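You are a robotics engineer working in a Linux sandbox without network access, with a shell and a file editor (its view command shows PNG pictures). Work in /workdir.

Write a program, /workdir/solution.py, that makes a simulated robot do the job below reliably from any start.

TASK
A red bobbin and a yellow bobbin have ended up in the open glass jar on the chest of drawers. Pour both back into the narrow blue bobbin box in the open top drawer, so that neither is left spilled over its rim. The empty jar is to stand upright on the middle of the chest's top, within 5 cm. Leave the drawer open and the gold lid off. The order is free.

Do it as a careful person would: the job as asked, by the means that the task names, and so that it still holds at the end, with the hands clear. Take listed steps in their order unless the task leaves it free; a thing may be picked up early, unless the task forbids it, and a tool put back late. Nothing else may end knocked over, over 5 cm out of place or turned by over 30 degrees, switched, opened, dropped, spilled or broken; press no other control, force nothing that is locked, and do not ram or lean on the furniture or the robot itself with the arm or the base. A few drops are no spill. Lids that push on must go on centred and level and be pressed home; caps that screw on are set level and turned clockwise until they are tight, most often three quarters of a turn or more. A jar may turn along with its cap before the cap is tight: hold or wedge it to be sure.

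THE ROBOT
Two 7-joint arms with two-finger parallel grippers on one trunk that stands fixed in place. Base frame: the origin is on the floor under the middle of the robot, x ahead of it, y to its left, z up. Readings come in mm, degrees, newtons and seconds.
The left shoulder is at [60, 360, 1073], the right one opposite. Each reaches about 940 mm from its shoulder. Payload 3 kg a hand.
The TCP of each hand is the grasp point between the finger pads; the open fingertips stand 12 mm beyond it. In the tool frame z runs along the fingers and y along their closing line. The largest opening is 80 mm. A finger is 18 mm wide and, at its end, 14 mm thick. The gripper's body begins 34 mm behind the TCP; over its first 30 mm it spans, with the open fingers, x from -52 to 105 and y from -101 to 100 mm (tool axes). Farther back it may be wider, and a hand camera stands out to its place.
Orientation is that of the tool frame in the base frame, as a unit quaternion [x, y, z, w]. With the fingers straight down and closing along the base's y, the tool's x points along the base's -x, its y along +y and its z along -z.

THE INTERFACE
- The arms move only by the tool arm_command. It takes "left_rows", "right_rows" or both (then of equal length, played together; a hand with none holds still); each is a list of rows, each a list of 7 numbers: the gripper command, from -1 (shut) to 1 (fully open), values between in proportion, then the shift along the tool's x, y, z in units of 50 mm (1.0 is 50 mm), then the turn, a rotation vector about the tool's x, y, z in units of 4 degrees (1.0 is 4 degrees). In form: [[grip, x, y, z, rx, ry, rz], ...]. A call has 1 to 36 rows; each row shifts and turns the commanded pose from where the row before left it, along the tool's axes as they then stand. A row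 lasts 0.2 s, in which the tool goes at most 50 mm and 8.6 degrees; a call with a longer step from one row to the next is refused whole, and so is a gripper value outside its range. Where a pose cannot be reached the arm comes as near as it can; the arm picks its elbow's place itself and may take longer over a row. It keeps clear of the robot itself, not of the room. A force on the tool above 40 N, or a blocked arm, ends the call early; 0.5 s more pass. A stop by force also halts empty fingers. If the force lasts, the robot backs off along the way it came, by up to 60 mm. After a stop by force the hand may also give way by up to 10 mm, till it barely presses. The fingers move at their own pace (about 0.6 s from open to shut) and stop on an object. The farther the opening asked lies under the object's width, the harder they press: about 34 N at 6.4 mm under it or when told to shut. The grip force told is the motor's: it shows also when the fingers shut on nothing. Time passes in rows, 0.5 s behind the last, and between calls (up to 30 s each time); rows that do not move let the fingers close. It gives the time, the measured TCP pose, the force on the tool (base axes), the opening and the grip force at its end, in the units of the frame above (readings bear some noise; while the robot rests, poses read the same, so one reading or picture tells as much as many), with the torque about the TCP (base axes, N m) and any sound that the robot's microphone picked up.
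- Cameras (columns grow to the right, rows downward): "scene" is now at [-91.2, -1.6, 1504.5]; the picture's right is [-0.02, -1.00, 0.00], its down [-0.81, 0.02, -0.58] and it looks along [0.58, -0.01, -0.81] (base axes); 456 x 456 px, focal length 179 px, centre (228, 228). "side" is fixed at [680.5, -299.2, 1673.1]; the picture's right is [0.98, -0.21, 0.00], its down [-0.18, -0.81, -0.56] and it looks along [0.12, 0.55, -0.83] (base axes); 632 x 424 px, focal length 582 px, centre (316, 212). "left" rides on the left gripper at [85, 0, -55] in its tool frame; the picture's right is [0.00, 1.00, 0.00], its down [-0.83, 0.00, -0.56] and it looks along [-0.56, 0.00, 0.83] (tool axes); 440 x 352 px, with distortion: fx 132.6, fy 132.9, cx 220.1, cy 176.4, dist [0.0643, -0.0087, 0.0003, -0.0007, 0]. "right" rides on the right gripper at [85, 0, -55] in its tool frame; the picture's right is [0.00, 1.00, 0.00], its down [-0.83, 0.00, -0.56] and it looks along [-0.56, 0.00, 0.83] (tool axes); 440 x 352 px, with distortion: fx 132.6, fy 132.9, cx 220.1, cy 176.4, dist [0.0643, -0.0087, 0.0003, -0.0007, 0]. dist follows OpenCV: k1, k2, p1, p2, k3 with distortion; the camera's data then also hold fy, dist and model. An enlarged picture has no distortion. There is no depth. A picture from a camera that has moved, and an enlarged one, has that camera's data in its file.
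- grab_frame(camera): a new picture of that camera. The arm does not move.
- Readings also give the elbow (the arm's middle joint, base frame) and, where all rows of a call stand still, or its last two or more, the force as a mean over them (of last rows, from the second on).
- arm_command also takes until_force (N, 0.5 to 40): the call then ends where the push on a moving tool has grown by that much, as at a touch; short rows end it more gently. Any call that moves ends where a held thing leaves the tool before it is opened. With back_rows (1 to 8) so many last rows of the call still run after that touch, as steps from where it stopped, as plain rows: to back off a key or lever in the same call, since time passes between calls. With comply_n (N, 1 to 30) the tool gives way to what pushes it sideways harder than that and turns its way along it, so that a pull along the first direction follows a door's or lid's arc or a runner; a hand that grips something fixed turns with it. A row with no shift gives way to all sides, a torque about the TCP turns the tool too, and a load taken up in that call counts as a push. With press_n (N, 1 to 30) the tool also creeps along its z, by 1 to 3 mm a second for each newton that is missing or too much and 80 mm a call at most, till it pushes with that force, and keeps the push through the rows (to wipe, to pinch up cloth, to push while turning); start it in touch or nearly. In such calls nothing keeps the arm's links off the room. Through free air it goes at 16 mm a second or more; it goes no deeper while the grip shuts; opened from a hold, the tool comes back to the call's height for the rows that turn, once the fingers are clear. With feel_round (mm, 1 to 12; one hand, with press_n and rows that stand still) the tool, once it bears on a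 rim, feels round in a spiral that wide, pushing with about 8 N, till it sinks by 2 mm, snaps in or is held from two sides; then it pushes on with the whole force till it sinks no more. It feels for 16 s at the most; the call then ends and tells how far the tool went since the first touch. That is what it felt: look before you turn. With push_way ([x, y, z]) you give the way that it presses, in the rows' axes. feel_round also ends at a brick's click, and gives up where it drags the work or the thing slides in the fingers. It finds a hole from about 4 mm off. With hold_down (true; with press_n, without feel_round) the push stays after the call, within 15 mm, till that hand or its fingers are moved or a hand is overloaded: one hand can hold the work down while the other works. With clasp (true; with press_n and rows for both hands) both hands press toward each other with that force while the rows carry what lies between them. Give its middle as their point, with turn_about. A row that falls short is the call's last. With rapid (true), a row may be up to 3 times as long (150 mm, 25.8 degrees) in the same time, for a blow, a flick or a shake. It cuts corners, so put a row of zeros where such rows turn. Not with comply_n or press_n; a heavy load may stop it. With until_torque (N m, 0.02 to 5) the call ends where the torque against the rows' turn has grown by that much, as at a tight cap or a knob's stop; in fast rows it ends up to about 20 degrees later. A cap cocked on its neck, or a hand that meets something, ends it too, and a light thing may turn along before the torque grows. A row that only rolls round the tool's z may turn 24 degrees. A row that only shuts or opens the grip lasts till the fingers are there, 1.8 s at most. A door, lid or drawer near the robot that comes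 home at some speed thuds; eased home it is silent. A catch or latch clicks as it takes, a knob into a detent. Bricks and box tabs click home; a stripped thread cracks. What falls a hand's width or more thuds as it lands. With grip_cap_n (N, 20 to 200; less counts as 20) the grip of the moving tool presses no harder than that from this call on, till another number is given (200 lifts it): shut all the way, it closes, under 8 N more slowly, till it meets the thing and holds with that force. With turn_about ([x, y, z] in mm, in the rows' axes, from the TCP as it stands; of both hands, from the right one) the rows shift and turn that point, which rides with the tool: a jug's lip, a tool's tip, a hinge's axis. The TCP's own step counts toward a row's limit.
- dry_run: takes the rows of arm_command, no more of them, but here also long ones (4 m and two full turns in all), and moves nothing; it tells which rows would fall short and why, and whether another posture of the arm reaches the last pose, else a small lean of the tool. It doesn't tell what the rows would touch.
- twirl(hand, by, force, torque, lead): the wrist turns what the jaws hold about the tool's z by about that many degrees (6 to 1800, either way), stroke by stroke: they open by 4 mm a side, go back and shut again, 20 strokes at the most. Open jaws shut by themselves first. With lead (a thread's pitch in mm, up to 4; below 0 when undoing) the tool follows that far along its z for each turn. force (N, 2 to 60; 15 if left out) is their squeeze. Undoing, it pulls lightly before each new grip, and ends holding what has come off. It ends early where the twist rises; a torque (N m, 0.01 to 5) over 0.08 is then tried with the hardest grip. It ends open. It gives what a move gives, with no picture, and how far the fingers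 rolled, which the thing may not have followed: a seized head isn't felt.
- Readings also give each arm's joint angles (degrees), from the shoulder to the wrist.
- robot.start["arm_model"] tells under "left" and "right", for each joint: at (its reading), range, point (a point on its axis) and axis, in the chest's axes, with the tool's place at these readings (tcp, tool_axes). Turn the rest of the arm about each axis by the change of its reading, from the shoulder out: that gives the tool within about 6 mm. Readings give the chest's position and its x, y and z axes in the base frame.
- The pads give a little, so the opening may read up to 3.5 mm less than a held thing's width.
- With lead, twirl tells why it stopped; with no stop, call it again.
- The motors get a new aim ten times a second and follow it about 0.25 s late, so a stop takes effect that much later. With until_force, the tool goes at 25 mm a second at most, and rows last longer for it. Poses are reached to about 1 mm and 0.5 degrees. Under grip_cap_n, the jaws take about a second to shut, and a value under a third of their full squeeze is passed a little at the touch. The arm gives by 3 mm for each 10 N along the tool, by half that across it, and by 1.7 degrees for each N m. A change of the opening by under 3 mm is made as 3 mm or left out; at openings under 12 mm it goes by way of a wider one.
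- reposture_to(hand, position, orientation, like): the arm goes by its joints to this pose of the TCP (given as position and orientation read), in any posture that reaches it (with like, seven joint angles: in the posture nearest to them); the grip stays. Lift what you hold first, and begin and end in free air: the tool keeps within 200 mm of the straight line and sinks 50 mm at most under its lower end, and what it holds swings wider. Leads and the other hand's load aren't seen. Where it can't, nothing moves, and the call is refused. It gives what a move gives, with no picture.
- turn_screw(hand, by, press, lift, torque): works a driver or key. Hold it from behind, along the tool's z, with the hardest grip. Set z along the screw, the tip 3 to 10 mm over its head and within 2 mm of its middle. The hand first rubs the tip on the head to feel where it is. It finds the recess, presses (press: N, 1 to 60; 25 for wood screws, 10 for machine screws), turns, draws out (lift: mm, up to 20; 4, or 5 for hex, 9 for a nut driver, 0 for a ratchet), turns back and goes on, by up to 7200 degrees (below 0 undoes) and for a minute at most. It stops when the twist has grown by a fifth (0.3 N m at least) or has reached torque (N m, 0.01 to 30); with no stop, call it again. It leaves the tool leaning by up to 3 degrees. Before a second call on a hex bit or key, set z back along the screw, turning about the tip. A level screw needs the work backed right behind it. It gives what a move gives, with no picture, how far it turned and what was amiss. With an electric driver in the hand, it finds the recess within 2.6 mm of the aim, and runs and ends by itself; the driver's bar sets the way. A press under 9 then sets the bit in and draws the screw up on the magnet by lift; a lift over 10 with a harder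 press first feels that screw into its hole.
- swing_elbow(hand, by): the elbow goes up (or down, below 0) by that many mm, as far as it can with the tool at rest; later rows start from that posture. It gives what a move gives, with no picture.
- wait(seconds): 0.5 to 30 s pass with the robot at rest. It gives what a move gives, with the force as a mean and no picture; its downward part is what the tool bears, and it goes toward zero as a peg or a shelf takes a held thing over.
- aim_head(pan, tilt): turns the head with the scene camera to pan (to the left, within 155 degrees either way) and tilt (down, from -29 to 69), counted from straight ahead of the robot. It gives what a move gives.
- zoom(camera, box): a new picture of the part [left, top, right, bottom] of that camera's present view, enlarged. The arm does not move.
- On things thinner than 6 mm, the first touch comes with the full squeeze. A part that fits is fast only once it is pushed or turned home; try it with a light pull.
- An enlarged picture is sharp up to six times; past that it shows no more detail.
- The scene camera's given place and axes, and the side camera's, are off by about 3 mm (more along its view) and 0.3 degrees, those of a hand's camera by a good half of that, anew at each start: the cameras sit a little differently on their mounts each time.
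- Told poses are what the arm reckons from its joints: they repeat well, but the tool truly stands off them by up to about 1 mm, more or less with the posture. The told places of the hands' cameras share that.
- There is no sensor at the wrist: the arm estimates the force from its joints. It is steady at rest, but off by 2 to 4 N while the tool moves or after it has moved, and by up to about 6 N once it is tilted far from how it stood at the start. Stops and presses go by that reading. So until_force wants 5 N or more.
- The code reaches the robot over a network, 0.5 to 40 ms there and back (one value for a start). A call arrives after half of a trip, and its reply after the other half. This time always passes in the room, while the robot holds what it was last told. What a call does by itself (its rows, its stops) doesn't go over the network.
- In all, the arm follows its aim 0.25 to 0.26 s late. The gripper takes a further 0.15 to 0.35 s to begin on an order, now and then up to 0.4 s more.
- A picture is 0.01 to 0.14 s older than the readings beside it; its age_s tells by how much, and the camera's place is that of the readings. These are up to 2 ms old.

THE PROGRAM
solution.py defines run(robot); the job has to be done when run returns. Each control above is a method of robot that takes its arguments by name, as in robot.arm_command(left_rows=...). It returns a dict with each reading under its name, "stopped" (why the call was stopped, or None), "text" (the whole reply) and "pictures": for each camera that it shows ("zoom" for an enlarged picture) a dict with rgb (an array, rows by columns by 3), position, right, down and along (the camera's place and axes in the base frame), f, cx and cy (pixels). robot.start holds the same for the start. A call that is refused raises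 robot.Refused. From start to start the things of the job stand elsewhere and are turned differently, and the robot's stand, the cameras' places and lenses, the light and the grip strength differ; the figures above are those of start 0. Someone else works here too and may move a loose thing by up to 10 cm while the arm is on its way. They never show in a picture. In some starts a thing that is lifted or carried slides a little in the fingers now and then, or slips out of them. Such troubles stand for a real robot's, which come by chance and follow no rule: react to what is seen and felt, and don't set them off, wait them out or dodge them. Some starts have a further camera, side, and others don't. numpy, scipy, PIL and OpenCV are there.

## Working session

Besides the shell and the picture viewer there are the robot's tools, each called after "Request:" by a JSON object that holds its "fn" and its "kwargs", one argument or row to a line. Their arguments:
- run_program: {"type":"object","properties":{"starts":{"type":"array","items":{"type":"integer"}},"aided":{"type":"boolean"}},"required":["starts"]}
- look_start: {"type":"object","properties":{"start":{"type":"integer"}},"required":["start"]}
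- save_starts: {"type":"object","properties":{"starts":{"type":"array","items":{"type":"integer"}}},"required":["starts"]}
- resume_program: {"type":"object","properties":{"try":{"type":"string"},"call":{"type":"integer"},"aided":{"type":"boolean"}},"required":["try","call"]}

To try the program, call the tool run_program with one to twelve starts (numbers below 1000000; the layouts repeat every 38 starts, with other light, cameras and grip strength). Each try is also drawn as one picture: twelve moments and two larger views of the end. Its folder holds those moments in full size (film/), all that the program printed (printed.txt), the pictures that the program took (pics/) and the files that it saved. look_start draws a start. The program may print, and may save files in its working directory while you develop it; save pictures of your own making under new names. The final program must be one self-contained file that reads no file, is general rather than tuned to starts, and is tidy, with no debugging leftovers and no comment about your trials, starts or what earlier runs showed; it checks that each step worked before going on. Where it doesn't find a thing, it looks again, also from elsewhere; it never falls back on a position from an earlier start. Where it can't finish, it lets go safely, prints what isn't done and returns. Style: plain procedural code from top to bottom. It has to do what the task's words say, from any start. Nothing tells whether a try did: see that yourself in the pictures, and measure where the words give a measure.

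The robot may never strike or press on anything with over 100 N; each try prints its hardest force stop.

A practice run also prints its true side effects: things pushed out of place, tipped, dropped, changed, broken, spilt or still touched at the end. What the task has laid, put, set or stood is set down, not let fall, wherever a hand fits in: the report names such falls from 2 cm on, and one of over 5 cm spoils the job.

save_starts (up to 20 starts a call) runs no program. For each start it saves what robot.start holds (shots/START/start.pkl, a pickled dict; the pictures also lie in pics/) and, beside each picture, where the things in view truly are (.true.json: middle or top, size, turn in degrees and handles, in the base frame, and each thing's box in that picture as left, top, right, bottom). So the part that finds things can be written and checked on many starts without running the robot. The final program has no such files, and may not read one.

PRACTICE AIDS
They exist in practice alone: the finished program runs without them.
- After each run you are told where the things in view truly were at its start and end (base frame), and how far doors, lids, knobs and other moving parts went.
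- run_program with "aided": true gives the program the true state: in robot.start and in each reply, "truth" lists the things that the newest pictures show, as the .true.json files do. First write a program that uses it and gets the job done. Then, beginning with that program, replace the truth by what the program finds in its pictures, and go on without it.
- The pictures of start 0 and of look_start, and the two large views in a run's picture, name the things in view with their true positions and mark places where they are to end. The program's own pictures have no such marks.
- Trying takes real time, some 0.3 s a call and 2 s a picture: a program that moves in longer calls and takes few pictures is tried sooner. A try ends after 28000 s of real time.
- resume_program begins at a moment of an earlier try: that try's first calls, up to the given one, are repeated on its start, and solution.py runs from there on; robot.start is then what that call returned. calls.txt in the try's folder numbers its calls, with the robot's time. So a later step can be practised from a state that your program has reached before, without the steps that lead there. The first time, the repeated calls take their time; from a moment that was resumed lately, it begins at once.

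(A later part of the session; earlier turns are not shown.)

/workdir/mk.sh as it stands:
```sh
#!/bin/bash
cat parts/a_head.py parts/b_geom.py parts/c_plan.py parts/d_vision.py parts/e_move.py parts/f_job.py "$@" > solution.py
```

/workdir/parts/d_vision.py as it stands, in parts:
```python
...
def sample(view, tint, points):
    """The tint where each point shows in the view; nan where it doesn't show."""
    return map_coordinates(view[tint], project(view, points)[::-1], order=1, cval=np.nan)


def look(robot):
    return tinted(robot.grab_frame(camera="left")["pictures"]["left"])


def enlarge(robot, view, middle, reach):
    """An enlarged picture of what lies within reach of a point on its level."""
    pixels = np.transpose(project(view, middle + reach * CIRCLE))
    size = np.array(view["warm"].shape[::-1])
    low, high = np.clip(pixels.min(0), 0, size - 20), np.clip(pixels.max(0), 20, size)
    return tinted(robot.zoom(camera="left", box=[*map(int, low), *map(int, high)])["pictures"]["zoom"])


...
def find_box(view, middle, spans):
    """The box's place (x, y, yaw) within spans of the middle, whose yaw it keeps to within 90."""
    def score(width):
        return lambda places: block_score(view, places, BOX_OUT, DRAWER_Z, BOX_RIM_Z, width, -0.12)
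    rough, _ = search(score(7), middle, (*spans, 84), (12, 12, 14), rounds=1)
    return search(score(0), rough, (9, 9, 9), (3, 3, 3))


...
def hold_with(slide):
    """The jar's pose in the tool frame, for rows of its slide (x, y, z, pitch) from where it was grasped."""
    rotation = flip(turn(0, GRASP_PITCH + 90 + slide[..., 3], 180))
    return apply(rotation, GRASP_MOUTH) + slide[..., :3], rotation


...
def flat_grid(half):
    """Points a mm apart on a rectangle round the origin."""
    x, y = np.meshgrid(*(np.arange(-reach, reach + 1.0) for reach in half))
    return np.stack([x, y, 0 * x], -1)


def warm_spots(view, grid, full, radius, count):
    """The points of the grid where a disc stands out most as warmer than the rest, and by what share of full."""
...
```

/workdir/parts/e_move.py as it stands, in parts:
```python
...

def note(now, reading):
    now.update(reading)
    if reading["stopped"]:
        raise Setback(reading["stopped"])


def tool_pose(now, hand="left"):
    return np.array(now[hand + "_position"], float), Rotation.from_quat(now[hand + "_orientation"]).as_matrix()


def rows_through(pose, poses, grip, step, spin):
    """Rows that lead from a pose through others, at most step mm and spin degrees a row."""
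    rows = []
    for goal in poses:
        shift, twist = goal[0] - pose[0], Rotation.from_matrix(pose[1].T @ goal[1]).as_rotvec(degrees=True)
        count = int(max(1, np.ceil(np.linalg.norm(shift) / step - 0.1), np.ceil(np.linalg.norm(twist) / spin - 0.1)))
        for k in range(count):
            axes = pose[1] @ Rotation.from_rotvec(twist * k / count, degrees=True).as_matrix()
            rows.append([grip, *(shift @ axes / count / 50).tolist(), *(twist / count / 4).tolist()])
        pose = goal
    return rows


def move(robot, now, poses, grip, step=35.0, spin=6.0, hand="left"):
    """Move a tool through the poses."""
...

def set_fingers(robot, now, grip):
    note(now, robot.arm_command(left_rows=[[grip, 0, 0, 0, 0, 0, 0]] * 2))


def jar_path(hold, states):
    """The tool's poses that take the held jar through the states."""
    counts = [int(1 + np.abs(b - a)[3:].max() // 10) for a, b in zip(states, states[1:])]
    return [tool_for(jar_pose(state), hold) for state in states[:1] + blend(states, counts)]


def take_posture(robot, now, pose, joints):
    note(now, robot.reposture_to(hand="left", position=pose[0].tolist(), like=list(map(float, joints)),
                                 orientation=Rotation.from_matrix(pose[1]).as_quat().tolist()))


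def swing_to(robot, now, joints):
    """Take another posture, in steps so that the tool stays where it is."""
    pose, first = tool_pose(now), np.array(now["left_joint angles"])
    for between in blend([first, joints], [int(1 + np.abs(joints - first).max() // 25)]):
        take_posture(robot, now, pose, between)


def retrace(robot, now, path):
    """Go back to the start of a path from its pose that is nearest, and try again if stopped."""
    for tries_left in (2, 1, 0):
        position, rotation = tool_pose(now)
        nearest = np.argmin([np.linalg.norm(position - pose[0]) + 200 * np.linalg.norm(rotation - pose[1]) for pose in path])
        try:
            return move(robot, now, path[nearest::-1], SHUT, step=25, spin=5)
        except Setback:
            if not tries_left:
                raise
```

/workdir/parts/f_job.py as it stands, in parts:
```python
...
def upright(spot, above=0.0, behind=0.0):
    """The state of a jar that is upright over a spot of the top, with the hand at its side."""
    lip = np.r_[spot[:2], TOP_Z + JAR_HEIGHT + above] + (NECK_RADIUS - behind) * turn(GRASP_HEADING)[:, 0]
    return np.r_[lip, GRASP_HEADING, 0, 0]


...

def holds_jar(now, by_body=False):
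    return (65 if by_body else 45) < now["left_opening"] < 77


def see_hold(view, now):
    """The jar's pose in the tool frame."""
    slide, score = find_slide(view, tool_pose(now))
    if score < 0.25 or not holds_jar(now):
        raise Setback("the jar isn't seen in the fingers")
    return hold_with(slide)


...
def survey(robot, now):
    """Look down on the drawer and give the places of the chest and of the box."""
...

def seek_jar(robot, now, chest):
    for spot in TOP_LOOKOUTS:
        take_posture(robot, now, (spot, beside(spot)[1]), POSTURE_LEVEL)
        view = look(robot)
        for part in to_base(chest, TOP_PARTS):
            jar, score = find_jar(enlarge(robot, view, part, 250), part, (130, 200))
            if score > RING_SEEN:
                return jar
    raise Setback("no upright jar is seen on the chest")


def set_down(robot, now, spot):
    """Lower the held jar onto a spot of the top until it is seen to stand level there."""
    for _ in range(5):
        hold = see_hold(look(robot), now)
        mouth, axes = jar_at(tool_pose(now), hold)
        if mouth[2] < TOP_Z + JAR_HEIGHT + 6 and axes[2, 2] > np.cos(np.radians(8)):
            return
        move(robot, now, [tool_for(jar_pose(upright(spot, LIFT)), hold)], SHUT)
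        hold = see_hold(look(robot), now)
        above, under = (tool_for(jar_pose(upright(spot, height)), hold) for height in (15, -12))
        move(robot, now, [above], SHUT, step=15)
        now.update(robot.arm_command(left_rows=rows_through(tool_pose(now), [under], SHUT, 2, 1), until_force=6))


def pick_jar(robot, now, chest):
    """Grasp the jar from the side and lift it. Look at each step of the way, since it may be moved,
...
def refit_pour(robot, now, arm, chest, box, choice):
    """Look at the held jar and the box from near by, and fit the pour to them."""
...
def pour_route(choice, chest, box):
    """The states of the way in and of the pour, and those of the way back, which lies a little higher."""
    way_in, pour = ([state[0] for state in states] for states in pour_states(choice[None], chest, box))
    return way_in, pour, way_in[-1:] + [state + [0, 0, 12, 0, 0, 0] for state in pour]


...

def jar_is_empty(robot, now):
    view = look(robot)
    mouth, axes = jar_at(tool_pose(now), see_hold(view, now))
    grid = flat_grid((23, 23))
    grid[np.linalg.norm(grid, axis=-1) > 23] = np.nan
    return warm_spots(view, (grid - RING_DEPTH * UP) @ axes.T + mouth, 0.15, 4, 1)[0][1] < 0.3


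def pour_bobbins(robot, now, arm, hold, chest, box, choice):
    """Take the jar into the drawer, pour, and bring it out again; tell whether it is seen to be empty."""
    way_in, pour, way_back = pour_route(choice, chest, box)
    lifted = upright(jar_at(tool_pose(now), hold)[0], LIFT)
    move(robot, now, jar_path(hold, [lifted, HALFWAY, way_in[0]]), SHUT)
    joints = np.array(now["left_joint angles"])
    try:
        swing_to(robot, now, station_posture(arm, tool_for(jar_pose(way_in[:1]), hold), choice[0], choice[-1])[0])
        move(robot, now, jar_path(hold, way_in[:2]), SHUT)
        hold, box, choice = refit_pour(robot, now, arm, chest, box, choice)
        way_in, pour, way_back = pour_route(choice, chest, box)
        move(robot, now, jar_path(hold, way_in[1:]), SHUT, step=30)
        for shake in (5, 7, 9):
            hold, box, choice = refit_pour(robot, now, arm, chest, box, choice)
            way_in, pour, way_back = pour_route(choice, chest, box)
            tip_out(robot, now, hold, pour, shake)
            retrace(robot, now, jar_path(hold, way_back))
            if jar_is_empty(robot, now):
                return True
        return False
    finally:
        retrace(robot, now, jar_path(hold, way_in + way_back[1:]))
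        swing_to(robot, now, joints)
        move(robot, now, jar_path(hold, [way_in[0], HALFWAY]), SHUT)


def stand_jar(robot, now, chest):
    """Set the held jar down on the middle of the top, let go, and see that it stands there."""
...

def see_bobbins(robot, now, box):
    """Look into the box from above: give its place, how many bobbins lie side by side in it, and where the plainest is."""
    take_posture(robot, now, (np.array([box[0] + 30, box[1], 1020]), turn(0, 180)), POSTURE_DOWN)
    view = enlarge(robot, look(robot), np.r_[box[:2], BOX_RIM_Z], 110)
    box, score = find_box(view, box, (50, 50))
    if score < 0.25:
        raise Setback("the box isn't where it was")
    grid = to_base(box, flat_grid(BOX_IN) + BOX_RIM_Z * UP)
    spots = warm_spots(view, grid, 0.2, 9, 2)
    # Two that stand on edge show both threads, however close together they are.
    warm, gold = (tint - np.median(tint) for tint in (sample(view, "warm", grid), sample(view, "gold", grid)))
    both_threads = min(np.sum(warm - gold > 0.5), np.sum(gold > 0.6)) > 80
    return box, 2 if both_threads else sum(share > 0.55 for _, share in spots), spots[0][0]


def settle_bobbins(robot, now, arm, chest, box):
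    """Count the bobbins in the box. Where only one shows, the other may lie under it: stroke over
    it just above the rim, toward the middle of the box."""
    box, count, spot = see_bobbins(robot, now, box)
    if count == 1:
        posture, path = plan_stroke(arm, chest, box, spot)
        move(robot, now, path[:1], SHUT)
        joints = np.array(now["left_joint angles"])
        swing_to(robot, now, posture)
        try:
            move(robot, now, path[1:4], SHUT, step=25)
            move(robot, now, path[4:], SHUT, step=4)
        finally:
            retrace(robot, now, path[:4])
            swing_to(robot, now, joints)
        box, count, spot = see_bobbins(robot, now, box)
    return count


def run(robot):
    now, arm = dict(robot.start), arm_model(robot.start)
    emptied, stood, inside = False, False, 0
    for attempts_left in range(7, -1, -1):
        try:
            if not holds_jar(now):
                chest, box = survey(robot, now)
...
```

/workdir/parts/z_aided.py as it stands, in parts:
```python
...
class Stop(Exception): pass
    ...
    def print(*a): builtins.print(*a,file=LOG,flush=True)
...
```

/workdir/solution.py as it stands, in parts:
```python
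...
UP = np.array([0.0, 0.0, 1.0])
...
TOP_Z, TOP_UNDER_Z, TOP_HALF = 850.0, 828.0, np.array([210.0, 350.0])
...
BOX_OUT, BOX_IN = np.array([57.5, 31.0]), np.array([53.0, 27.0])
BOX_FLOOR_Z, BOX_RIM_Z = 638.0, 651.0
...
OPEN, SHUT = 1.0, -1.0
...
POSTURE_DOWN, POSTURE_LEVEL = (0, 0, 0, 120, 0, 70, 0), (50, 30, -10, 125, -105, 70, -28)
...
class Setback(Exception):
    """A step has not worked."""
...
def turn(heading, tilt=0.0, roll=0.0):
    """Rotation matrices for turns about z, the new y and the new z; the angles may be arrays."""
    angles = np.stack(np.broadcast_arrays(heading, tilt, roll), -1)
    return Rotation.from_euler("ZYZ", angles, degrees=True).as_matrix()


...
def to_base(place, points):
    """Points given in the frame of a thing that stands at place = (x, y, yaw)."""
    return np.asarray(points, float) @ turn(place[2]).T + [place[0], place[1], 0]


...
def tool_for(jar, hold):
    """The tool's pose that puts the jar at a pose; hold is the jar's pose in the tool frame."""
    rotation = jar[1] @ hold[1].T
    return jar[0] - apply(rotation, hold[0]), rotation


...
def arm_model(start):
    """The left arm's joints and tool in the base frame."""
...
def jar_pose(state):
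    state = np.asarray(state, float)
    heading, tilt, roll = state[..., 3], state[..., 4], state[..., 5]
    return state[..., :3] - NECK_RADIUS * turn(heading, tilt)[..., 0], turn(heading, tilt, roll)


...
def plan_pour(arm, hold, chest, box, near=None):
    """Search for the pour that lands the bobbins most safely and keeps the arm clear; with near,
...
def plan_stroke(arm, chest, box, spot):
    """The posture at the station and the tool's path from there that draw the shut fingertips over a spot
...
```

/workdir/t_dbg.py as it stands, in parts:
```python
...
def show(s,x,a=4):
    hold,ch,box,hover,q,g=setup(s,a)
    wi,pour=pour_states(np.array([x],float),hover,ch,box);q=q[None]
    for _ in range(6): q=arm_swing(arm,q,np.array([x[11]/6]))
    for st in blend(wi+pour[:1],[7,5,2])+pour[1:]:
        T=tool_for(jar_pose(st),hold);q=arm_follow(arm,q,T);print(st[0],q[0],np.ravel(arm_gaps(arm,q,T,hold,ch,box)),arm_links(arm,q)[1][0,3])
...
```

```bash
cd /workdir; python3 - <<'E'
def edit(p,pairs):
    s=open(p).read()
    for a,b in pairs:
        if isinstance(a,tuple):
            i=s.index(a[0]); j=s.index(a[1],i) if a[1] else len(s); s=s[:i]+b+s[j:]
        else:
            assert s.count(a)==1,a
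            s=s.replace(a,b)
    open(p,'w').write(s)
edit('parts/e_move.py',[
("def set_fingers(",'''def lower(robot, now, most):
    """Lower what the hand holds straight down; tell whether it has come to bear on something."""
    position, rotation = tool_pose(now)
    rows = rows_through((position, rotation), [(position - most * UP, rotation)], SHUT, most / 14, 1)
    now.update(robot.arm_command(left_rows=rows, until_force=6))
    return bool(now["stopped"])


def set_fingers('''),
("        count = int(max(1, np.ceil(np.linalg.norm(shift) / step - 0.1), np.ceil(np.linalg.norm(twist) / spin - 0.1)))\n",
 "        count = int(np.ceil(max(1, np.linalg.norm(shift) / step - 0.1, np.linalg.norm(twist) / spin - 0.1)))\n"),
("""        nearest = np.argmin([np.linalg.norm(position - pose[0]) + 200 * np.linalg.norm(rotation - pose[1]) for pose in path])
        try:
            return move(robot, now, path[nearest::-1], SHUT, step=25, spin=5)
""","""        apart = [np.linalg.norm(position - pose[0]) + 200 * np.linalg.norm(rotation - pose[1]) for pose in path]
        try:
            return move(robot, now, path[np.argmin(apart)::-1], SHUT, step=25, spin=5)
"""),
("def note(now, reading):\n",'def note(now, reading):\n    """Keep the readings of a move, which must not have been stopped."""\n'),
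("def take_posture(robot, now, pose, joints):\n",'def take_posture(robot, now, pose, joints):\n    """Go to a pose through free air, in the posture nearest to the joint angles."""\n'),
])
edit('parts/f_job.py',[
("""        hold = see_hold(look(robot), now)
        above, under = (tool_for(jar_pose(upright(spot, height)), hold) for height in (15, -12))
        move(robot, now, [above], SHUT, step=15)
        now.update(robot.arm_command(left_rows=rows_through(tool_pose(now), [under], SHUT, 2, 1), until_force=6))
""","""        move(robot, now, [tool_for(jar_pose(upright(spot, 15)), see_hold(look(robot), now))], SHUT, step=15)
        lower(robot, now, 28)
"""),
("def seek_jar(robot, now, chest):\n",'def seek_jar(robot, now, chest):\n    """Search the top part by part, from one lookout after the other, and give the jar\'s spot."""\n'),
("def jar_is_empty(robot, now):\n",'def jar_is_empty(robot, now):\n    """Look into the held jar through its mouth."""\n'),
("def holds_jar(now, by_body=False):\n",'def holds_jar(now, by_body=False):\n    """Whether the fingers\' opening fits the jar, or with by_body its body rather than its neck."""\n'),
("""        hold, box, choice = refit_pour(robot, now, arm, chest, box, choice)
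        way_in, pour, way_back = pour_route(choice, chest, box)
        move(robot, now, jar_path(hold, way_in[1:]), SHUT, step=30)""","""        hold, box, choice = refit_pour(robot, now, arm, chest, box, choice)
        way_in, pour, way_back = pour_route(choice, chest, box)
        move(robot, now, jar_path(hold, way_in[1:]), SHUT, step=30)"""),
(("def see_bobbins",None),'''def see_bobbins(robot, now, box):
    """Look into the box from above, and again from aside unless both bobbins show. Give its place,
    how many bobbins lie side by side in it, and where the plainest of them is."""
    for aside in (0, -100):
        take_posture(robot, now, (np.array([box[0] + 30, box[1] + aside, 1020]), turn(0, 180)), POSTURE_DOWN)
        view = enlarge(robot, look(robot), np.r_[box[:2], BOX_RIM_Z], 110)
        box, score = find_box(view, box, (50, 50))
        if score < 0.25:
            raise Setback("the box isn't where it was")
        count, spot = find_bobbins(view, box)
        if count == 2:
            break
    return box, count, spot


def stroke_bobbin(robot, now, arm, chest, box, spot):
    """Draw the shut fingertips over a bobbin just above the rim, to push it off one that lies under it."""
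    posture, path = plan_stroke(arm, chest, box, spot)
    move(robot, now, path[:1], SHUT)
    joints = np.array(now["left_joint angles"])
    swing_to(robot, now, posture)
    try:
        move(robot, now, path[1:4], SHUT, step=25)
        move(robot, now, path[4:], SHUT, step=4)
    finally:
        retrace(robot, now, path[:4])
        swing_to(robot, now, joints)


def run(robot):
    now, arm = dict(robot.start), arm_model(robot.start)
    emptied, stood, stroked, inside = False, False, False, 0
    # After a setback, a jar still in the hand is stood first. The last two attempts only put things in order.
    for attempts_left in range(7, -1, -1):
        try:
            if not holds_jar(now):
                chest, box = survey(robot, now)
                if attempts_left > 1 and not (emptied and stood):
                    choice = None if emptied else plan_pour(arm, hold_with(np.zeros(4)), chest, box)
                    stood = False
                    hold = pick_jar(robot, now, chest)
                    emptied = emptied or pour_bobbins(robot, now, arm, hold, chest, box, choice)
            if holds_jar(now):
                stand_jar(robot, now, chest)
                stood = True
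            box, inside, spot = see_bobbins(robot, now, box)
            if emptied and inside == 1 and not stroked:
                stroked = True
                stroke_bobbin(robot, now, arm, chest, box, spot)
                box, inside, spot = see_bobbins(robot, now, box)
            if stood and (emptied or inside == 2):
                break
        except (Setback, robot.Refused) as setback:
            print("Setback:", setback)
            now.update(robot.wait(seconds=1))
            if now["left_position"][2] < TOP_Z:
                print("The hand can't be drawn out of the drawer.")
                break
    if holds_jar(now) and lower(robot, now, 140):
        robot.arm_command(left_rows=[[OPEN, 0, 0, 0, 0, 0, 0]] * 2)
    if inside < 2:
        print(f"Not done: {inside} of the two bobbins seen lying in the box.")
    if not stood:
        print("Not done: the jar doesn't stand on the middle of the top.")
'''),
])
s=open('parts/d_vision.py').read().rstrip('\n')+'''


def find_bobbins(view, box):
    """How many bobbins lie side by side in the box, and where the plainest of them is."""
    grid = to_base(box, flat_grid(BOX_IN) + BOX_RIM_Z * UP)
    spots = warm_spots(view, grid, 0.2, 9, 2)
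    # Two that stand on edge show both threads, however close together they are.
    warm, gold = (tint - np.median(tint) for tint in (sample(view, "warm", grid), sample(view, "gold", grid)))
    both_threads = min(np.sum(warm - gold > 0.5), np.sum(gold > 0.6)) > 80
    return 2 if both_threads else sum(share > 0.55 for _, share in spots), spots[0][0]


'''
open('parts/d_vision.py','w').write(s)
E
./mk.sh; awk 'length>120{print FILENAME": "FNR": "length": "$0}' parts/[a-f]_*.py; python3 -m pyflakes solution.py; python3 -m pycodestyle --max-line-length=120 solution.py | head
```

```text
parts/c_plan.py: 44: 127:     carried = np.vstack([HAND_BALLS, FINGER_BALLS, np.c_[hold[0] - np.outer(JAR_BALLS[:, 0], hold[1][:, 2]), JAR_BALLS[:, 1]]])
parts/c_plan.py: 84: 124:     found = [differential_evolution(cost, region, strategy="randtobest1bin", popsize=10, maxiter=60 if near is None else 30,
parts/d_vision.py: 6: 121:     return {**picture, "position": np.array(picture["position"]), "warm": red - (green + blue) / 2, "gold": green - blue}
parts/d_vision.py: 11: 122:     x, y, z = np.moveaxis((points - view["position"]) @ np.transpose([view["right"], view["down"], view["along"]]), -1, 0)
parts/d_vision.py: 73: 131:     across = unit(np.cross(np.cross(UP, outward), back)) * (width + 1.3 * np.linalg.norm(back, axis=-1, keepdims=True) / view["f"])
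parts/d_vision.py: 134: 125:         _, best, _, (column, row) = cv2.minMaxLoc(cv2.filter2D(share, -1, disc / disc.sum(), borderType=cv2.BORDER_CONSTANT))
python3.13: No module named pyflakes
python3.13: No module named pycodestyle
```

```bash
cd /workdir && ls && cat mk.sh && wc -l parts/*.py solution.py && awk 'length>120 {print FILENAME": "FNR": "length}' parts/[a-f]_*.py
```

```text
dev.py
feas.py
kin.py
mk.sh
mont.py
ov.py
parts
phys.py
phys2.py
phys3.py
pics
runs
shots
solution.py
start0
summ.py
sur.py
t_amb.py
t_band.py
t_band2.py
t_band3.py
t_bind.py
t_ch.py
t_cmp.py
t_dbg.py
t_env.py
t_grasp.py
t_grasp2.py
t_j.py
t_m.py
t_p2.py
t_p3.py
t_plan.py
t_real.py
t_s0.py
t_s1.py
t_s2.py
t_s3.py
t_seed.py
t_st.py
t_st2.py
t_v1.py
t_v2.py
t_v3.py
t_v4.py
t_v5.py
t_vis.py
tab.py
tri.py
v
wf.py
#!/bin/bash
cat parts/a_head.py parts/b_geom.py parts/c_plan.py parts/d_vision.py parts/e_move.py parts/f_job.py "$@" > solution.py
   76 parts/a_head.py
  104 parts/b_geom.py
  121 parts/c_plan.py
  149 parts/d_vision.py
   79 parts/e_move.py
  238 parts/f_job.py
   11 parts/x1.py
    8 parts/x2.py
    4 parts/x3.py
   18 parts/x4.py
   25 parts/x5.py
   20 parts/y_dev.py
   83 parts/z_aided.py
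   18 parts/z_exp.py
  767 solution.py
 1721 total
parts/c_plan.py: 44: 127
parts/c_plan.py: 84: 124
parts/d_vision.py: 6: 121
parts/d_vision.py: 11: 122
parts/d_vision.py: 73: 131
parts/d_vision.py: 134: 125
```

```bash
cd /workdir && cat parts/a_head.py parts/b_geom.py parts/c_plan.py
```

```text
"""Pour the two bobbins from the jar into the blue box in the drawer, and stand the jar mid-top.

Lengths are in mm and angles in degrees. A pose is (position, rotation matrix).
"""
import cv2
import numpy as np
from scipy.ndimage import map_coordinates
from scipy.optimize import differential_evolution
from scipy.spatial.transform import Rotation

UP = np.array([0.0, 0.0, 1.0])
CIRCLE = np.array([(np.cos(angle), np.sin(angle), 0.0) for angle in np.radians(np.arange(0, 360, 10))])

# The chest. Its frame lies on the floor under the middle of its top, x toward the wall behind it.
TOP_Z, TOP_UNDER_Z, TOP_HALF = 850.0, 828.0, np.array([210.0, 350.0])
DRAWER_Z = 635.0
FURNITURE = np.array([                    # blocks, as lowest and highest corner
    [-210, -350, 828, 210, 350, 850],     # top
    [-146, -350, 0, 210, 350, 828],       # drawer's back and carcass
    [-511, -335, 600, -485, 335, 827],    # drawer's front
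    [-511, 292, 600, 0, 310, 772],        # drawer's sides with their rails
    [-511, -310, 600, 0, -292, 772],
    [-1500, 440, 0, 300, 900, 2500],      # wall and sill on the left
    [140, -900, 990, 600, 900, 2500],     # sill and window behind
], float)

# The box: half its outer and inner length and width, its floor and its rim.
BOX_OUT, BOX_IN = np.array([57.5, 31.0]), np.array([53.0, 27.0])
BOX_FLOOR_Z, BOX_RIM_Z = 638.0, 651.0
BOX_RIM = np.array([(x, side * 29, BOX_RIM_Z) for side in (-1, 1) for x in np.linspace(-55, 55, 21)]
                   + [(side * 55, y, BOX_RIM_Z) for side in (-1, 1) for y in np.linspace(-24, 24, 10)])

# The jar. Its frame lies in the middle of its mouth, z out of the mouth.
JAR_HEIGHT, JAR_RADIUS, NECK_RADIUS = 93.0, 36.0, 28.0
RING_DEPTH, RING_RADIUS, RING_SEEN = 15.2, 29.1, 0.14
GRASP_PITCH, GRASP_MOUTH = 4.0, np.array([5.0, 0.0, 39.6])
JAR_DEPTHS, JAR_RADII = [0, 10, 13, 17, 28, 93], [28, 28, 31, 31, 36, 36]
JAR_BALLS = np.array([(18, 34), (45, 39), (70, 42)], float)    # depth, radius
FINGERTIPS = np.array([9.0, 14.0, 12.0])                       # how far the shut ones reach in the tool frame

# The hand and wrist as balls (x, y, z, radius) in the tool frame.
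HAND_BALLS = np.array(
    [(0, 0, -135, 46), (0, 0, -170, 46), (0, 0, -207, 50), (0, 0, -243, 48), (35, 35, -128, 26),
     (52, 52, -125, 22), (0, 60, -130, 26), (0, 85, -122, 20), (0, -60, -128, 14),
     (92, 0, -66, 21), (62, 0, -84, 12), (-36, 0, -62, 18), (-36, 0, -84, 18)]
    + [(0, y, -55, 22) for y in (-78, -50, -18, 18, 50, 78)]
    + [(0, y, -97, 31) for y in (-72, -36, 36, 72)]
    + [(0, y, -48, 15) for y in (-88, 88)], float)
FINGER_BALLS = np.array([(0, -42, 3, 11), (0, 42, 3, 11)], float)
# The forearm and elbow as balls (back from the wrist, aside, radius).
ARM_BALLS = np.array([(0, -5, 50), (0, 35, 52), (0, 80, 52), (50, 82, 45), (100, 78, 42), (150, 50, 52),
                      (200, 10, 60), (260, 0, 62), (320, 0, 66)], float)
ELBOW_RADIUS = 115.0

POUR_TILTS = (102.0, 110.0, 118.0, 134.0, 144.0)
# Where the jar is turned to its heading and the elbow is set: in free air, well out from the shoulder.
STATION, STATION_TILT = np.array([690.0, 300.0, 940.0]), 75.0
# The arm's postures there for a heading of 90, from elbow up to elbow well in.
ELBOW_UP = np.array([41.0, 25, -38, 108, 17, 53, -94])
ELBOW_IN = np.array([75.0, 78, -92, 103, 78, 88, -124])
HALFWAY = np.array([690.0, 300.0, 990.0, 60, 45, 0])

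OPEN, SHUT = 1.0, -1.0
GRASP_HEADING, LIFT = 30.0, 40.0
RIGHT_REST = np.array([380.0, -420.0, 1200.0])
POSTURE_DOWN, POSTURE_LEVEL = (0, 0, 0, 120, 0, 70, 0), (50, 30, -10, 125, -105, 70, -28)
DRAWER_LOOKOUTS = np.array([(560, 300, 1150), (480, 380, 1080), (640, 200, 1100)], float)
TOP_LOOKOUTS = np.array([(590, 70, 1040), (600, 260, 1040), (700, 120, 1080)], float)
DRAWER_MIDDLE = np.array([-315.0, 0, DRAWER_Z])
TOP_PARTS = np.array([(x, y, TOP_Z + JAR_HEIGHT - RING_DEPTH) for x in (-100, 100) for y in (-170, 170)])


class Setback(Exception):
    """A step has not worked."""


# ---------------------------------------------------------------- geometry

def turn(heading, tilt=0.0, roll=0.0):
    """Rotation matrices for turns about z, the new y and the new z; the angles may be arrays."""
    angles = np.stack(np.broadcast_arrays(heading, tilt, roll), -1)
    return Rotation.from_euler("ZYZ", angles, degrees=True).as_matrix()


def apply(rotation, vector):
    return np.einsum("...ij,...j->...i", rotation, vector)


def flip(rotation):
    return np.swapaxes(rotation, -1, -2)


def to_base(place, points):
    """Points given in the frame of a thing that stands at place = (x, y, yaw)."""
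    return np.asarray(points, float) @ turn(place[2]).T + [place[0], place[1], 0]


def from_base(place, points):
    return (np.asarray(points, float) - [place[0], place[1], 0]) @ turn(place[2])


def tool_for(jar, hold):
    """The tool's pose that puts the jar at a pose; hold is the jar's pose in the tool frame."""
    rotation = jar[1] @ hold[1].T
    return jar[0] - apply(rotation, hold[0]), rotation


def jar_at(tool, hold):
    return tool[0] + apply(tool[1], hold[0]), tool[1] @ hold[1]


def block_gap(points, low, high):
    """Signed distance of points from an upright block."""
    beyond = np.maximum(low - points, points - high)
    return np.sqrt((np.maximum(beyond, 0) ** 2).sum(-1)) + np.minimum(beyond.max(-1), 0)


# ---------------------------------------------------------------- the arm's model

def arm_model(start):
    """The left arm's joints and tool in the base frame."""
    told = start["arm_model"]["left"]
    origin, axes = np.array(start["chest position"]), np.array(start["chest axes"])
    return {"at": np.array(told["at"]), "range": np.array(told["range"]),
            "point": np.array(told["point"]) @ axes + origin, "axis": np.array(told["axis"]) @ axes,
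            "tcp": np.array(told["tcp"]) @ axes + origin, "tool": (np.array(told["tool_axes"]) @ axes).T}


def arm_links(arm, joints):
    """For rows of joint angles: the tool's pose, and a point on and the direction of each axis."""
    rotation, shift, points, axes = np.eye(3), np.zeros(3), [], []
    for k, (point, axis) in enumerate(zip(arm["point"], arm["axis"])):
        step = Rotation.from_rotvec(np.outer(joints[:, k] - arm["at"][k], axis), degrees=True).as_matrix()
        shift = shift + apply(rotation, point - step @ point)
        rotation = rotation @ step
        points.append(rotation @ point + shift)
        axes.append(rotation @ axis)
    return (rotation @ arm["tcp"] + shift, rotation @ arm["tool"]), np.stack(points, 1), np.stack(axes, 1)


def arm_follow(arm, joints, tool, rounds=2):
    """The joint angles after a short move to a tool pose, made with the least joint motion."""
    for _ in range(rounds):
        (position, rotation), points, axes = arm_links(arm, joints)
        jacobian = np.concatenate([np.cross(axes, position[:, None] - points) / 1000, axes], 2)
        error = np.hstack([(tool[0] - position) / 1000, Rotation.from_matrix(tool[1] @ flip(rotation)).as_rotvec()])
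        weights = np.linalg.solve(flip(jacobian) @ jacobian + 2e-4 * np.eye(6), error[..., None])
        joints = joints + np.degrees(jacobian @ weights)[..., 0]
    return joints


def arm_gaps(arm, joints, tool, carried, chest):
    """For rows of joint angles: the least gap of the arm and the balls that it carries to the
    furniture, and the joints' least margin, lessened where the tool falls short of its pose."""
    (position, rotation), points, axes = arm_links(arm, joints)
    hand = position[:, None] + carried[:, :3] @ flip(rotation)
    forearm = points[:, 4:5] + ARM_BALLS[:, :1] * axes[:, 4:5] - ARM_BALLS[:, 1:2] * axes[:, 5:6]
    balls = from_base(chest, np.concatenate([hand, forearm, points[:, 3:4]], 1))
    radii = np.r_[carried[:, 3], ARM_BALLS[:, 2], ELBOW_RADIUS]
    furniture = np.min([block_gap(balls, block[:3], block[3:]) for block in FURNITURE], 0) - radii
    # A straight wrist counts as a limit: near it the forearm may swing round to either side.
    margin = np.c_[joints - arm["range"][:, 0], arm["range"][:, 1] - joints, joints[:, 5]].min(1)
    short = np.linalg.norm(position - tool[0], axis=1)
    return furniture.min(1), margin - np.maximum(short - 3, 0)


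def box_gap(tool, hold, box):
    """For rows of tool poses: the least gap of the hand and the jar to the box and the drawer's floor."""
    balls = np.vstack([HAND_BALLS, FINGER_BALLS])
    hand = tool[0][:, None] + balls[:, :3] @ flip(tool[1])
    over_box = block_gap(from_base(box, hand), np.r_[-BOX_OUT, 0], np.r_[BOX_OUT, BOX_RIM_Z])
    hand_gap = np.minimum(over_box, hand[..., 2] - DRAWER_Z) - balls[:, 3]
    mouth, axes = jar_at(tool, hold)
    rim = (to_base(box, BOX_RIM) - mouth[:, None]) @ axes
    depth = -rim[..., 2]
    jar_gap = np.maximum(np.hypot(rim[..., 0], rim[..., 1]) - np.interp(depth, JAR_DEPTHS, JAR_RADII),
                         np.maximum(-depth, depth - JAR_HEIGHT))
    return np.minimum(hand_gap.min(1), jar_gap.min(1))


# ---------------------------------------------------------------- planning the pour
# The jar's state is a row (lip x, y, z, heading, tilt, roll): the lip is the lowest point of the
# mouth, the heading is the way it pours, and the roll turns the hand about the jar's axis.

def jar_pose(state):
    state = np.asarray(state, float)
    heading, tilt, roll = state[..., 3], state[..., 4], state[..., 5]
    return state[..., :3] - NECK_RADIUS * turn(heading, tilt)[..., 0], turn(heading, tilt, roll)


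def blend(states, counts):
    """The states on straight lines between the given ones, so many on each line, without the first."""
    return [a + (b - a) * k / n for a, b, n in zip(states, states[1:], counts) for k in range(1, n + 1)]


def pour_states(choice, chest, box):
    """For rows of the pour's free numbers: the states of the way into the drawer, and of the pour.

    The lip draws back as the jar tilts, so that the second bobbin doesn't land on the first.
    """
    heading, roll_0, roll_1, along_0, across_0, along_1, across_1, z_mid, z_early, z_late, back, _ = choice.T
    same = np.ones(len(choice))
    pour = []
    for tilt, share, early, late in zip(POUR_TILTS, (0, 0, 0, 1, 1), (1, 0.5, 0, 0, 0), (0, 0, 0, 0, 1)):
        lip = to_base(box, np.c_[along_0 + (along_1 - along_0) * share, across_0 + (across_1 - across_0) * share,
                                 z_mid + z_early * early + z_late * late])
        roll = roll_0 + (roll_1 - roll_0) * (tilt - POUR_TILTS[0]) / np.ptp(POUR_TILTS)
        pour.append(np.c_[lip, heading, tilt * same, roll])
    low = np.c_[pour[0][:, :3] - np.outer(back, turn(chest[2])[:, 0]) + 40 * UP, heading, 85 * same, roll_0]
    high = np.c_[low[:, :2], STATION[2] * same, heading, STATION_TILT * same, 0 * same]
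    return [np.c_[np.outer(same, STATION), high[:, 3:]], high, low, (low + pour[0]) / 2], pour


def station_posture(arm, tool, heading, elbow):
    """The joint angles for rows of tool poses at the station, with the elbow in by a share of its way."""
    joints = ELBOW_UP + np.outer(elbow, ELBOW_IN - ELBOW_UP)
    joints[:, 6] += heading - 90
    return arm_follow(arm, joints, tool, rounds=3)


def pour_gaps(choice, arm, hold, chest, box):
    """Along the whole pour of each choice: the least gap to the furniture, joint margin and gap to the box."""
    way_in, pour = pour_states(choice, chest, box)
    carried = np.vstack([HAND_BALLS, FINGER_BALLS, np.c_[hold[0] - np.outer(JAR_BALLS[:, 0], hold[1][:, 2]), JAR_BALLS[:, 1]]])
    joints, gaps = station_posture(arm, tool_for(jar_pose(way_in[0]), hold), choice[:, 0], choice[:, -1]), []
    for state in blend(way_in + pour, [3, 6, 1, 2, 1, 1, 2, 1]):
        tool = tool_for(jar_pose(state), hold)
        joints = arm_follow(arm, joints, tool)
        gaps.append((*arm_gaps(arm, joints, tool, carried, chest), box_gap(tool, hold, box)))
    return np.min(gaps, 0)


def landing(choice, box):
    """For each choice: how far inside the box the bobbins land, how far the first and the second
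    can run before they meet its wall, and how far the lip draws away between them."""
    way = turn(choice[:, 0] - box[2])[:, :2, 0]
    lips = choice[:, 3:5], choice[:, 5:7]
    inside = np.min([BOX_IN - np.abs(lip + ahead * way) for lip in lips for ahead in (8, 24)], (0, 2))
    runs = [((BOX_IN - lip * np.sign(way)) / (np.abs(way) + 1e-6)).min(1) for lip in lips]
    drift = lips[1] - lips[0]
    return inside, *runs, np.linalg.norm(drift, axis=1) - np.maximum((drift * way).sum(1), 0)


def plan_pour(arm, hold, chest, box, near=None):
    """Search for the pour that lands the bobbins most safely and keeps the arm clear; with near,
    only among pours much like that one."""
    def cost(choices):
        choice = choices.T
        furniture, joint, low = pour_gaps(choice, arm, hold, chest, box)
        inside, first_run, second_run, drift = landing(choice, box)
        lacks = [(22 - furniture) / 4, 12 - furniture, (5 - low) * 1.5, (16 - joint) / 3, (21 - inside) / 3,
                 12 - inside, (72 - first_run) / 8, (60 - second_run) / 10, (20 - drift) / 8,
                 (choice[:, 7] - BOX_RIM_Z - 8) / 4]
        height = choice[:, 7] - BOX_FLOOR_Z + 0.3 * choice[:, 8] + 0.1 * choice[:, 9]
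        return sum(np.maximum(lack, 0) ** 2 for lack in lacks) + height / 2.5 + np.abs(choice[:, 1] - choice[:, 2]) / 50

    bounds = np.array([(45, 290), (-70, 70), (-70, 70), (-42, 42), (-17, 17), (-42, 42), (-17, 17),
                       (BOX_FLOOR_Z + 8, BOX_FLOOR_Z + 45), (0, 25), (0, 35), (-30, 110), (0, 1)], float)
    if near is None:
        regions = [np.vstack([headings, bounds[1:]]) for headings in ((45, 110), (110, 190), (190, 290))]
    else:
        reach = [8, 10, 10, 10, 5, 10, 5, 25, 10, 20, 15, 0]
        regions = [np.clip(near[:, None] + np.outer(reach, [-1, 1]), bounds[:, :1], bounds[:, 1:])]
    found = [differential_evolution(cost, region, strategy="randtobest1bin", popsize=10, maxiter=60 if near is None else 30,
                                    x0=near, tol=0, mutation=(0.4, 0.9), recombination=0.9, polish=False,
                                    vectorized=True, updating="deferred", seed=0) for region in regions]
    best = min(found, key=lambda result: result.fun).x
    if np.any(pour_gaps(best[None], arm, hold, chest, box)[:, 0] < [5, 2, 1]) or landing(best[None], box)[0][0] < 8:
        raise Setback("there is no room to pour")
    return best


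def plan_stroke(arm, chest, box, spot):
    """The posture at the station and the tool's path from there that draw the shut fingertips over a spot
    of the box, just above its rim, toward where it has room, and with the hand leaning no more than it must."""
    along = from_base(box, spot)[0]
    aim, quarter, toward, lean, back, elbow = (numbers.ravel() for numbers in np.meshgrid(
        (along - 35, along + 35), (0, 90, 180), np.arange(0, 360, 45), (0, 8, 16, 24, 32), (0, 40, 80), (0.45, 0.75)))
    way = unit(to_base(box, np.outer(aim, [1, 0, 0]) + spot * UP) - spot)
    heading = (np.degrees(np.arctan2(way[:, 1], way[:, 0])) - 20) % 90 + 20 + quarter
    rotation = turn(toward, lean, -toward) @ turn(heading, 180, 180)
    corner = np.outer(np.abs(rotation[:, 2, :2]) @ FINGERTIPS[:2], UP) - FINGERTIPS[2] * rotation[:, :, 2]
    over = np.r_[spot[:2], BOX_RIM_Z + 4] + corner
    first, last = over - 36 * way, over + 12 * way
    low = first + 30 * UP - np.outer(back, turn(chest[2])[:, 0])
    station = np.broadcast_to(STATION + 70 * UP, low.shape)
    points = [station, low + 290 * UP, low, first + 30 * UP, first, last, last + 30 * UP, low]

    posture = station_posture(arm, (station, rotation), heading, elbow)
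    joints, gaps = posture, []
    for point in blend(points, [3, 8, 2, 1, 2, 1, 2]):
        joints = arm_follow(arm, joints, (point, rotation))
        gaps += arm_gaps(arm, joints, (point, rotation), HAND_BALLS, chest)
    above_rim = (over[:, 2:] + rotation[:, 2] @ HAND_BALLS[:, :3].T - HAND_BALLS[:, 3]).min(1) - BOX_RIM_Z
    room = np.min(gaps + [above_rim + 8, 70 - np.abs(aim)], 0)
    best = np.argmax(np.minimum(room, 22) - lean / 5 - back / 40 - np.abs(aim) / 8)
    if room[best] < 8:
        raise Setback("there is no room for the fingers")
    return posture[best], [(point[best], rotation[best]) for point in points]
```

```bash
cd /workdir && cat parts/d_vision.py parts/e_move.py
```

```text
# ---------------------------------------------------------------- seeing

def tinted(picture):
    """The picture with two maps of colour that don't depend on brightness: warm and gold."""
    red, green, blue = np.moveaxis(np.log(cv2.GaussianBlur(np.float32(picture["rgb"]), (0, 0), 0.7) + 12), -1, 0)
    return {**picture, "position": np.array(picture["position"]), "warm": red - (green + blue) / 2, "gold": green - blue}


def project(view, points):
    """The column and the row where each point shows in the view."""
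    x, y, z = np.moveaxis((points - view["position"]) @ np.transpose([view["right"], view["down"], view["along"]]), -1, 0)
    x, y = x / np.maximum(z, 1e-3), y / np.maximum(z, 1e-3)
    k1, k2 = view.get("dist", [0, 0])[:2]
    square = np.minimum(x * x + y * y, 4)
    stretch = 1 + k1 * square + k2 * square ** 2
    return view["cx"] - 0.5 + view["f"] * x * stretch, view["cy"] - 0.5 + view.get("fy", view["f"]) * y * stretch


def sample(view, tint, points):
    """The tint where each point shows in the view; nan where it doesn't show."""
    return map_coordinates(view[tint], project(view, points)[::-1], order=1, cval=np.nan)


def look(robot):
    return tinted(robot.grab_frame(camera="left")["pictures"]["left"])


def enlarge(robot, view, middle, reach):
    """An enlarged picture of what lies within reach of a point on its level."""
    pixels = np.transpose(project(view, middle + reach * CIRCLE))
    size = np.array(view["warm"].shape[::-1])
    low, high = np.clip(pixels.min(0), 0, size - 20), np.clip(pixels.max(0), 20, size)
    return tinted(robot.zoom(camera="left", box=[*map(int, low), *map(int, high)])["pictures"]["zoom"])


def without_jar(view, jar):
    """The view with the held jar blanked out."""
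    outline = np.vstack([34 * CIRCLE, 42 * CIRCLE - 20 * UP, 42 * CIRCLE - JAR_HEIGHT * UP]) @ jar[1].T + jar[0]
    hull = cv2.convexHull(np.int32(np.transpose(project(view, outline))))
    return {**view, "warm": cv2.fillConvexPoly(view["warm"].copy(), hull, np.nan)}


def unit(vectors):
    return vectors / np.linalg.norm(vectors, axis=-1, keepdims=True)


def contrast(difference, full):
    """The mean of differences in tint, each as a share of a full one; what doesn't show counts as none."""
    return np.tanh(np.nan_to_num(difference) / full).mean(-1)


def search(score, middle, spans, steps, rounds=5):
    """The numbers with the best score within spans of the middle, and that score; coarse to fine."""
    middle, spans, steps = (np.array(numbers, float) for numbers in (middle, spans, steps))
    for _ in range(rounds + 1):
        lines = [np.linspace(-span, span, 1 + 2 * round(span / step)) for span, step in zip(spans, steps)]
        grid = middle + np.stack(np.meshgrid(*lines), -1).reshape(-1, len(middle))
        scores = np.concatenate([score(part) for part in np.array_split(grid, 1 + len(grid) // 2000)])
        middle, spans, steps = grid[scores.argmax()], np.minimum(spans, steps), steps / 2
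    return middle, scores.max()


def block_score(view, places, half, low, high, width, full):
    """How much warmer (full < 0: cooler) than its surround an upright block is at each place (x, y, yaw)."""
    share = np.linspace(-0.85, 0.85, 12)
    corners = np.vstack([np.c_[share, np.ones(12)], np.c_[np.ones(12), share]])
    corners = np.c_[np.vstack([corners, -corners]), np.zeros(48)]
    axes = flip(turn(places[:, 2]))
    points = np.c_[places[:, :2], np.zeros(len(places))][:, None] + corners * [*half, 0] @ axes
    outward = np.trunc(corners) @ axes
    points[..., 2] = np.where(((view["position"] - points) * outward).sum(-1) > 0, low, high)
    back = view["position"] - points
    across = unit(np.cross(np.cross(UP, outward), back)) * (width + 1.3 * np.linalg.norm(back, axis=-1, keepdims=True) / view["f"])
    return contrast(sample(view, "warm", points - across) - sample(view, "warm", points + across), full)


def ring_score(view, mouths, axes):
    """How well the jar's gold ring shows for each pose of the jar."""
    points = mouths[:, None] + (RING_RADIUS * CIRCLE - RING_DEPTH * UP) @ flip(axes)
    across = unit(np.cross(np.cross(UP, CIRCLE) @ flip(axes), view["position"] - points))
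    tint = [sample(view, "gold", points + offset * across) for offset in (-6, -1, 1, 6)]
    return contrast((tint[1] + tint[2]) / 2 - np.maximum(tint[0], tint[3]), 0.4)


def find_chest(view):
    def score(width):
        return lambda places: block_score(view, places, TOP_HALF, TOP_UNDER_Z, TOP_Z, width, 0.2)
    rough, _ = search(score(12), (880, 290, 0), (200, 180, 12), (20, 20, 4), rounds=1)
    return search(score(0), rough, (16, 16, 3), (4, 4, 1))


def find_box(view, middle, spans):
    """The box's place (x, y, yaw) within spans of the middle, whose yaw it keeps to within 90."""
    def score(width):
        return lambda places: block_score(view, places, BOX_OUT, DRAWER_Z, BOX_RIM_Z, width, -0.12)
    rough, _ = search(score(7), middle, (*spans, 84), (12, 12, 14), rounds=1)
    return search(score(0), rough, (9, 9, 9), (3, 3, 3))


def find_jar(view, middle, spans):
    """Where the jar stands upright on the chest, within spans of the middle."""
    def score(spots):
        return ring_score(view, np.c_[spots, np.full(len(spots), TOP_Z + JAR_HEIGHT)], np.eye(3))
    return search(score, middle[:2], spans, (3, 3), rounds=3)


def hold_with(slide):
    """The jar's pose in the tool frame, for rows of its slide (x, y, z, pitch) from where it was grasped."""
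    rotation = flip(turn(0, GRASP_PITCH + 90 + slide[..., 3], 180))
    return apply(rotation, GRASP_MOUTH) + slide[..., :3], rotation


def find_slide(view, tool):
    """The held jar's slide. A ring that faces the camera fits two pitches; the smaller is the likelier."""
    def score(slides):
        return ring_score(view, *jar_at(tool, hold_with(slides))) - np.abs(slides[:, 3]) / 1000
    return search(score, (-12, 0, 0, 4), (30, 3, 18, 24), (3, 3, 3, 8), rounds=4)


def flat_grid(half):
    """Points a mm apart on a rectangle round the origin."""
    x, y = np.meshgrid(*(np.arange(-reach, reach + 1.0) for reach in half))
    return np.stack([x, y, 0 * x], -1)


def warm_spots(view, grid, full, radius, count):
    """The points of the grid where a disc stands out most as warmer than the rest, and by what share of full."""
    warm = sample(view, "warm", grid)
    share = np.clip(np.nan_to_num(warm - np.nanmedian(warm)) / full, 0, 1)
    share = cv2.morphologyEx(share, cv2.MORPH_CLOSE, cv2.getStructuringElement(cv2.MORPH_ELLIPSE, (7, 7)))
    disc = cv2.getStructuringElement(cv2.MORPH_ELLIPSE, (2 * radius + 1,) * 2)
    spots = []
    for _ in range(count):
        _, best, _, (column, row) = cv2.minMaxLoc(cv2.filter2D(share, -1, disc / disc.sum(), borderType=cv2.BORDER_CONSTANT))
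        spots.append((grid[row, column], best))
        cv2.circle(share, (column, row), radius * 3 // 2, 0, -1)
    return spots


def find_bobbins(view, box):
    """How many bobbins lie side by side in the box, and where the plainest of them is."""
    grid = to_base(box, flat_grid(BOX_IN) + BOX_RIM_Z * UP)
    spots = warm_spots(view, grid, 0.2, 9, 2)
    # Two that stand on edge show both threads, however close together they are.
    warm, gold = (tint - np.median(tint) for tint in (sample(view, "warm", grid), sample(view, "gold", grid)))
    both_threads = min(np.sum(warm - gold > 0.5), np.sum(gold > 0.6)) > 80
    return 2 if both_threads else sum(share > 0.55 for _, share in spots), spots[0][0]


# ---------------------------------------------------------------- moving
# "now" is a dict that always holds the robot's newest readings.

def note(now, reading):
    """Keep the readings of a move, which must not have been stopped."""
    now.update(reading)
    if reading["stopped"]:
        raise Setback(reading["stopped"])


def tool_pose(now, hand="left"):
    return np.array(now[hand + "_position"], float), Rotation.from_quat(now[hand + "_orientation"]).as_matrix()


def rows_through(pose, poses, grip, step, spin):
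    """Rows that lead from a pose through others, at most step mm and spin degrees a row."""
    rows = []
    for goal in poses:
        shift, twist = goal[0] - pose[0], Rotation.from_matrix(pose[1].T @ goal[1]).as_rotvec(degrees=True)
        count = int(np.ceil(max(1, np.linalg.norm(shift) / step - 0.1, np.linalg.norm(twist) / spin - 0.1)))
        for k in range(count):
            axes = pose[1] @ Rotation.from_rotvec(twist * k / count, degrees=True).as_matrix()
            rows.append([grip, *(shift @ axes / count / 50).tolist(), *(twist / count / 4).tolist()])
        pose = goal
    return rows


def move(robot, now, poses, grip, step=35.0, spin=6.0, hand="left"):
    """Move a tool through the poses."""
    rows = rows_through(tool_pose(now, hand), poses, grip, step, spin)
    for first in range(0, len(rows), 36):
        note(now, robot.arm_command(**{hand + "_rows": rows[first:first + 36]}))
    if np.linalg.norm(tool_pose(now, hand)[0] - poses[-1][0]) > 15:
        raise Setback("the arm fell short of its aim")


def lower(robot, now, most):
    """Lower what the hand holds straight down; tell whether it has come to bear on something."""
    position, rotation = tool_pose(now)
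    rows = rows_through((position, rotation), [(position - most * UP, rotation)], SHUT, most / 14, 1)
    now.update(robot.arm_command(left_rows=rows, until_force=6))
    return bool(now["stopped"])


def set_fingers(robot, now, grip):
    note(now, robot.arm_command(left_rows=[[grip, 0, 0, 0, 0, 0, 0]] * 2))


def jar_path(hold, states):
    """The tool's poses that take the held jar through the states."""
    counts = [int(1 + np.abs(b - a)[3:].max() // 10) for a, b in zip(states, states[1:])]
    return [tool_for(jar_pose(state), hold) for state in states[:1] + blend(states, counts)]


def take_posture(robot, now, pose, joints):
    """Go to a pose through free air, in the posture nearest to the joint angles."""
    note(now, robot.reposture_to(hand="left", position=pose[0].tolist(), like=list(map(float, joints)),
                                 orientation=Rotation.from_matrix(pose[1]).as_quat().tolist()))


def swing_to(robot, now, joints):
    """Take another posture, in steps so that the tool stays where it is."""
    pose, first = tool_pose(now), np.array(now["left_joint angles"])
    for between in blend([first, joints], [int(1 + np.abs(joints - first).max() // 25)]):
        take_posture(robot, now, pose, between)


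def retrace(robot, now, path):
    """Go back to the start of a path from its pose that is nearest, and try again if stopped."""
    for tries_left in (2, 1, 0):
        position, rotation = tool_pose(now)
        apart = [np.linalg.norm(position - pose[0]) + 200 * np.linalg.norm(rotation - pose[1]) for pose in path]
        try:
            return move(robot, now, path[np.argmin(apart)::-1], SHUT, step=25, spin=5)
        except Setback:
            if not tries_left:
                raise
```

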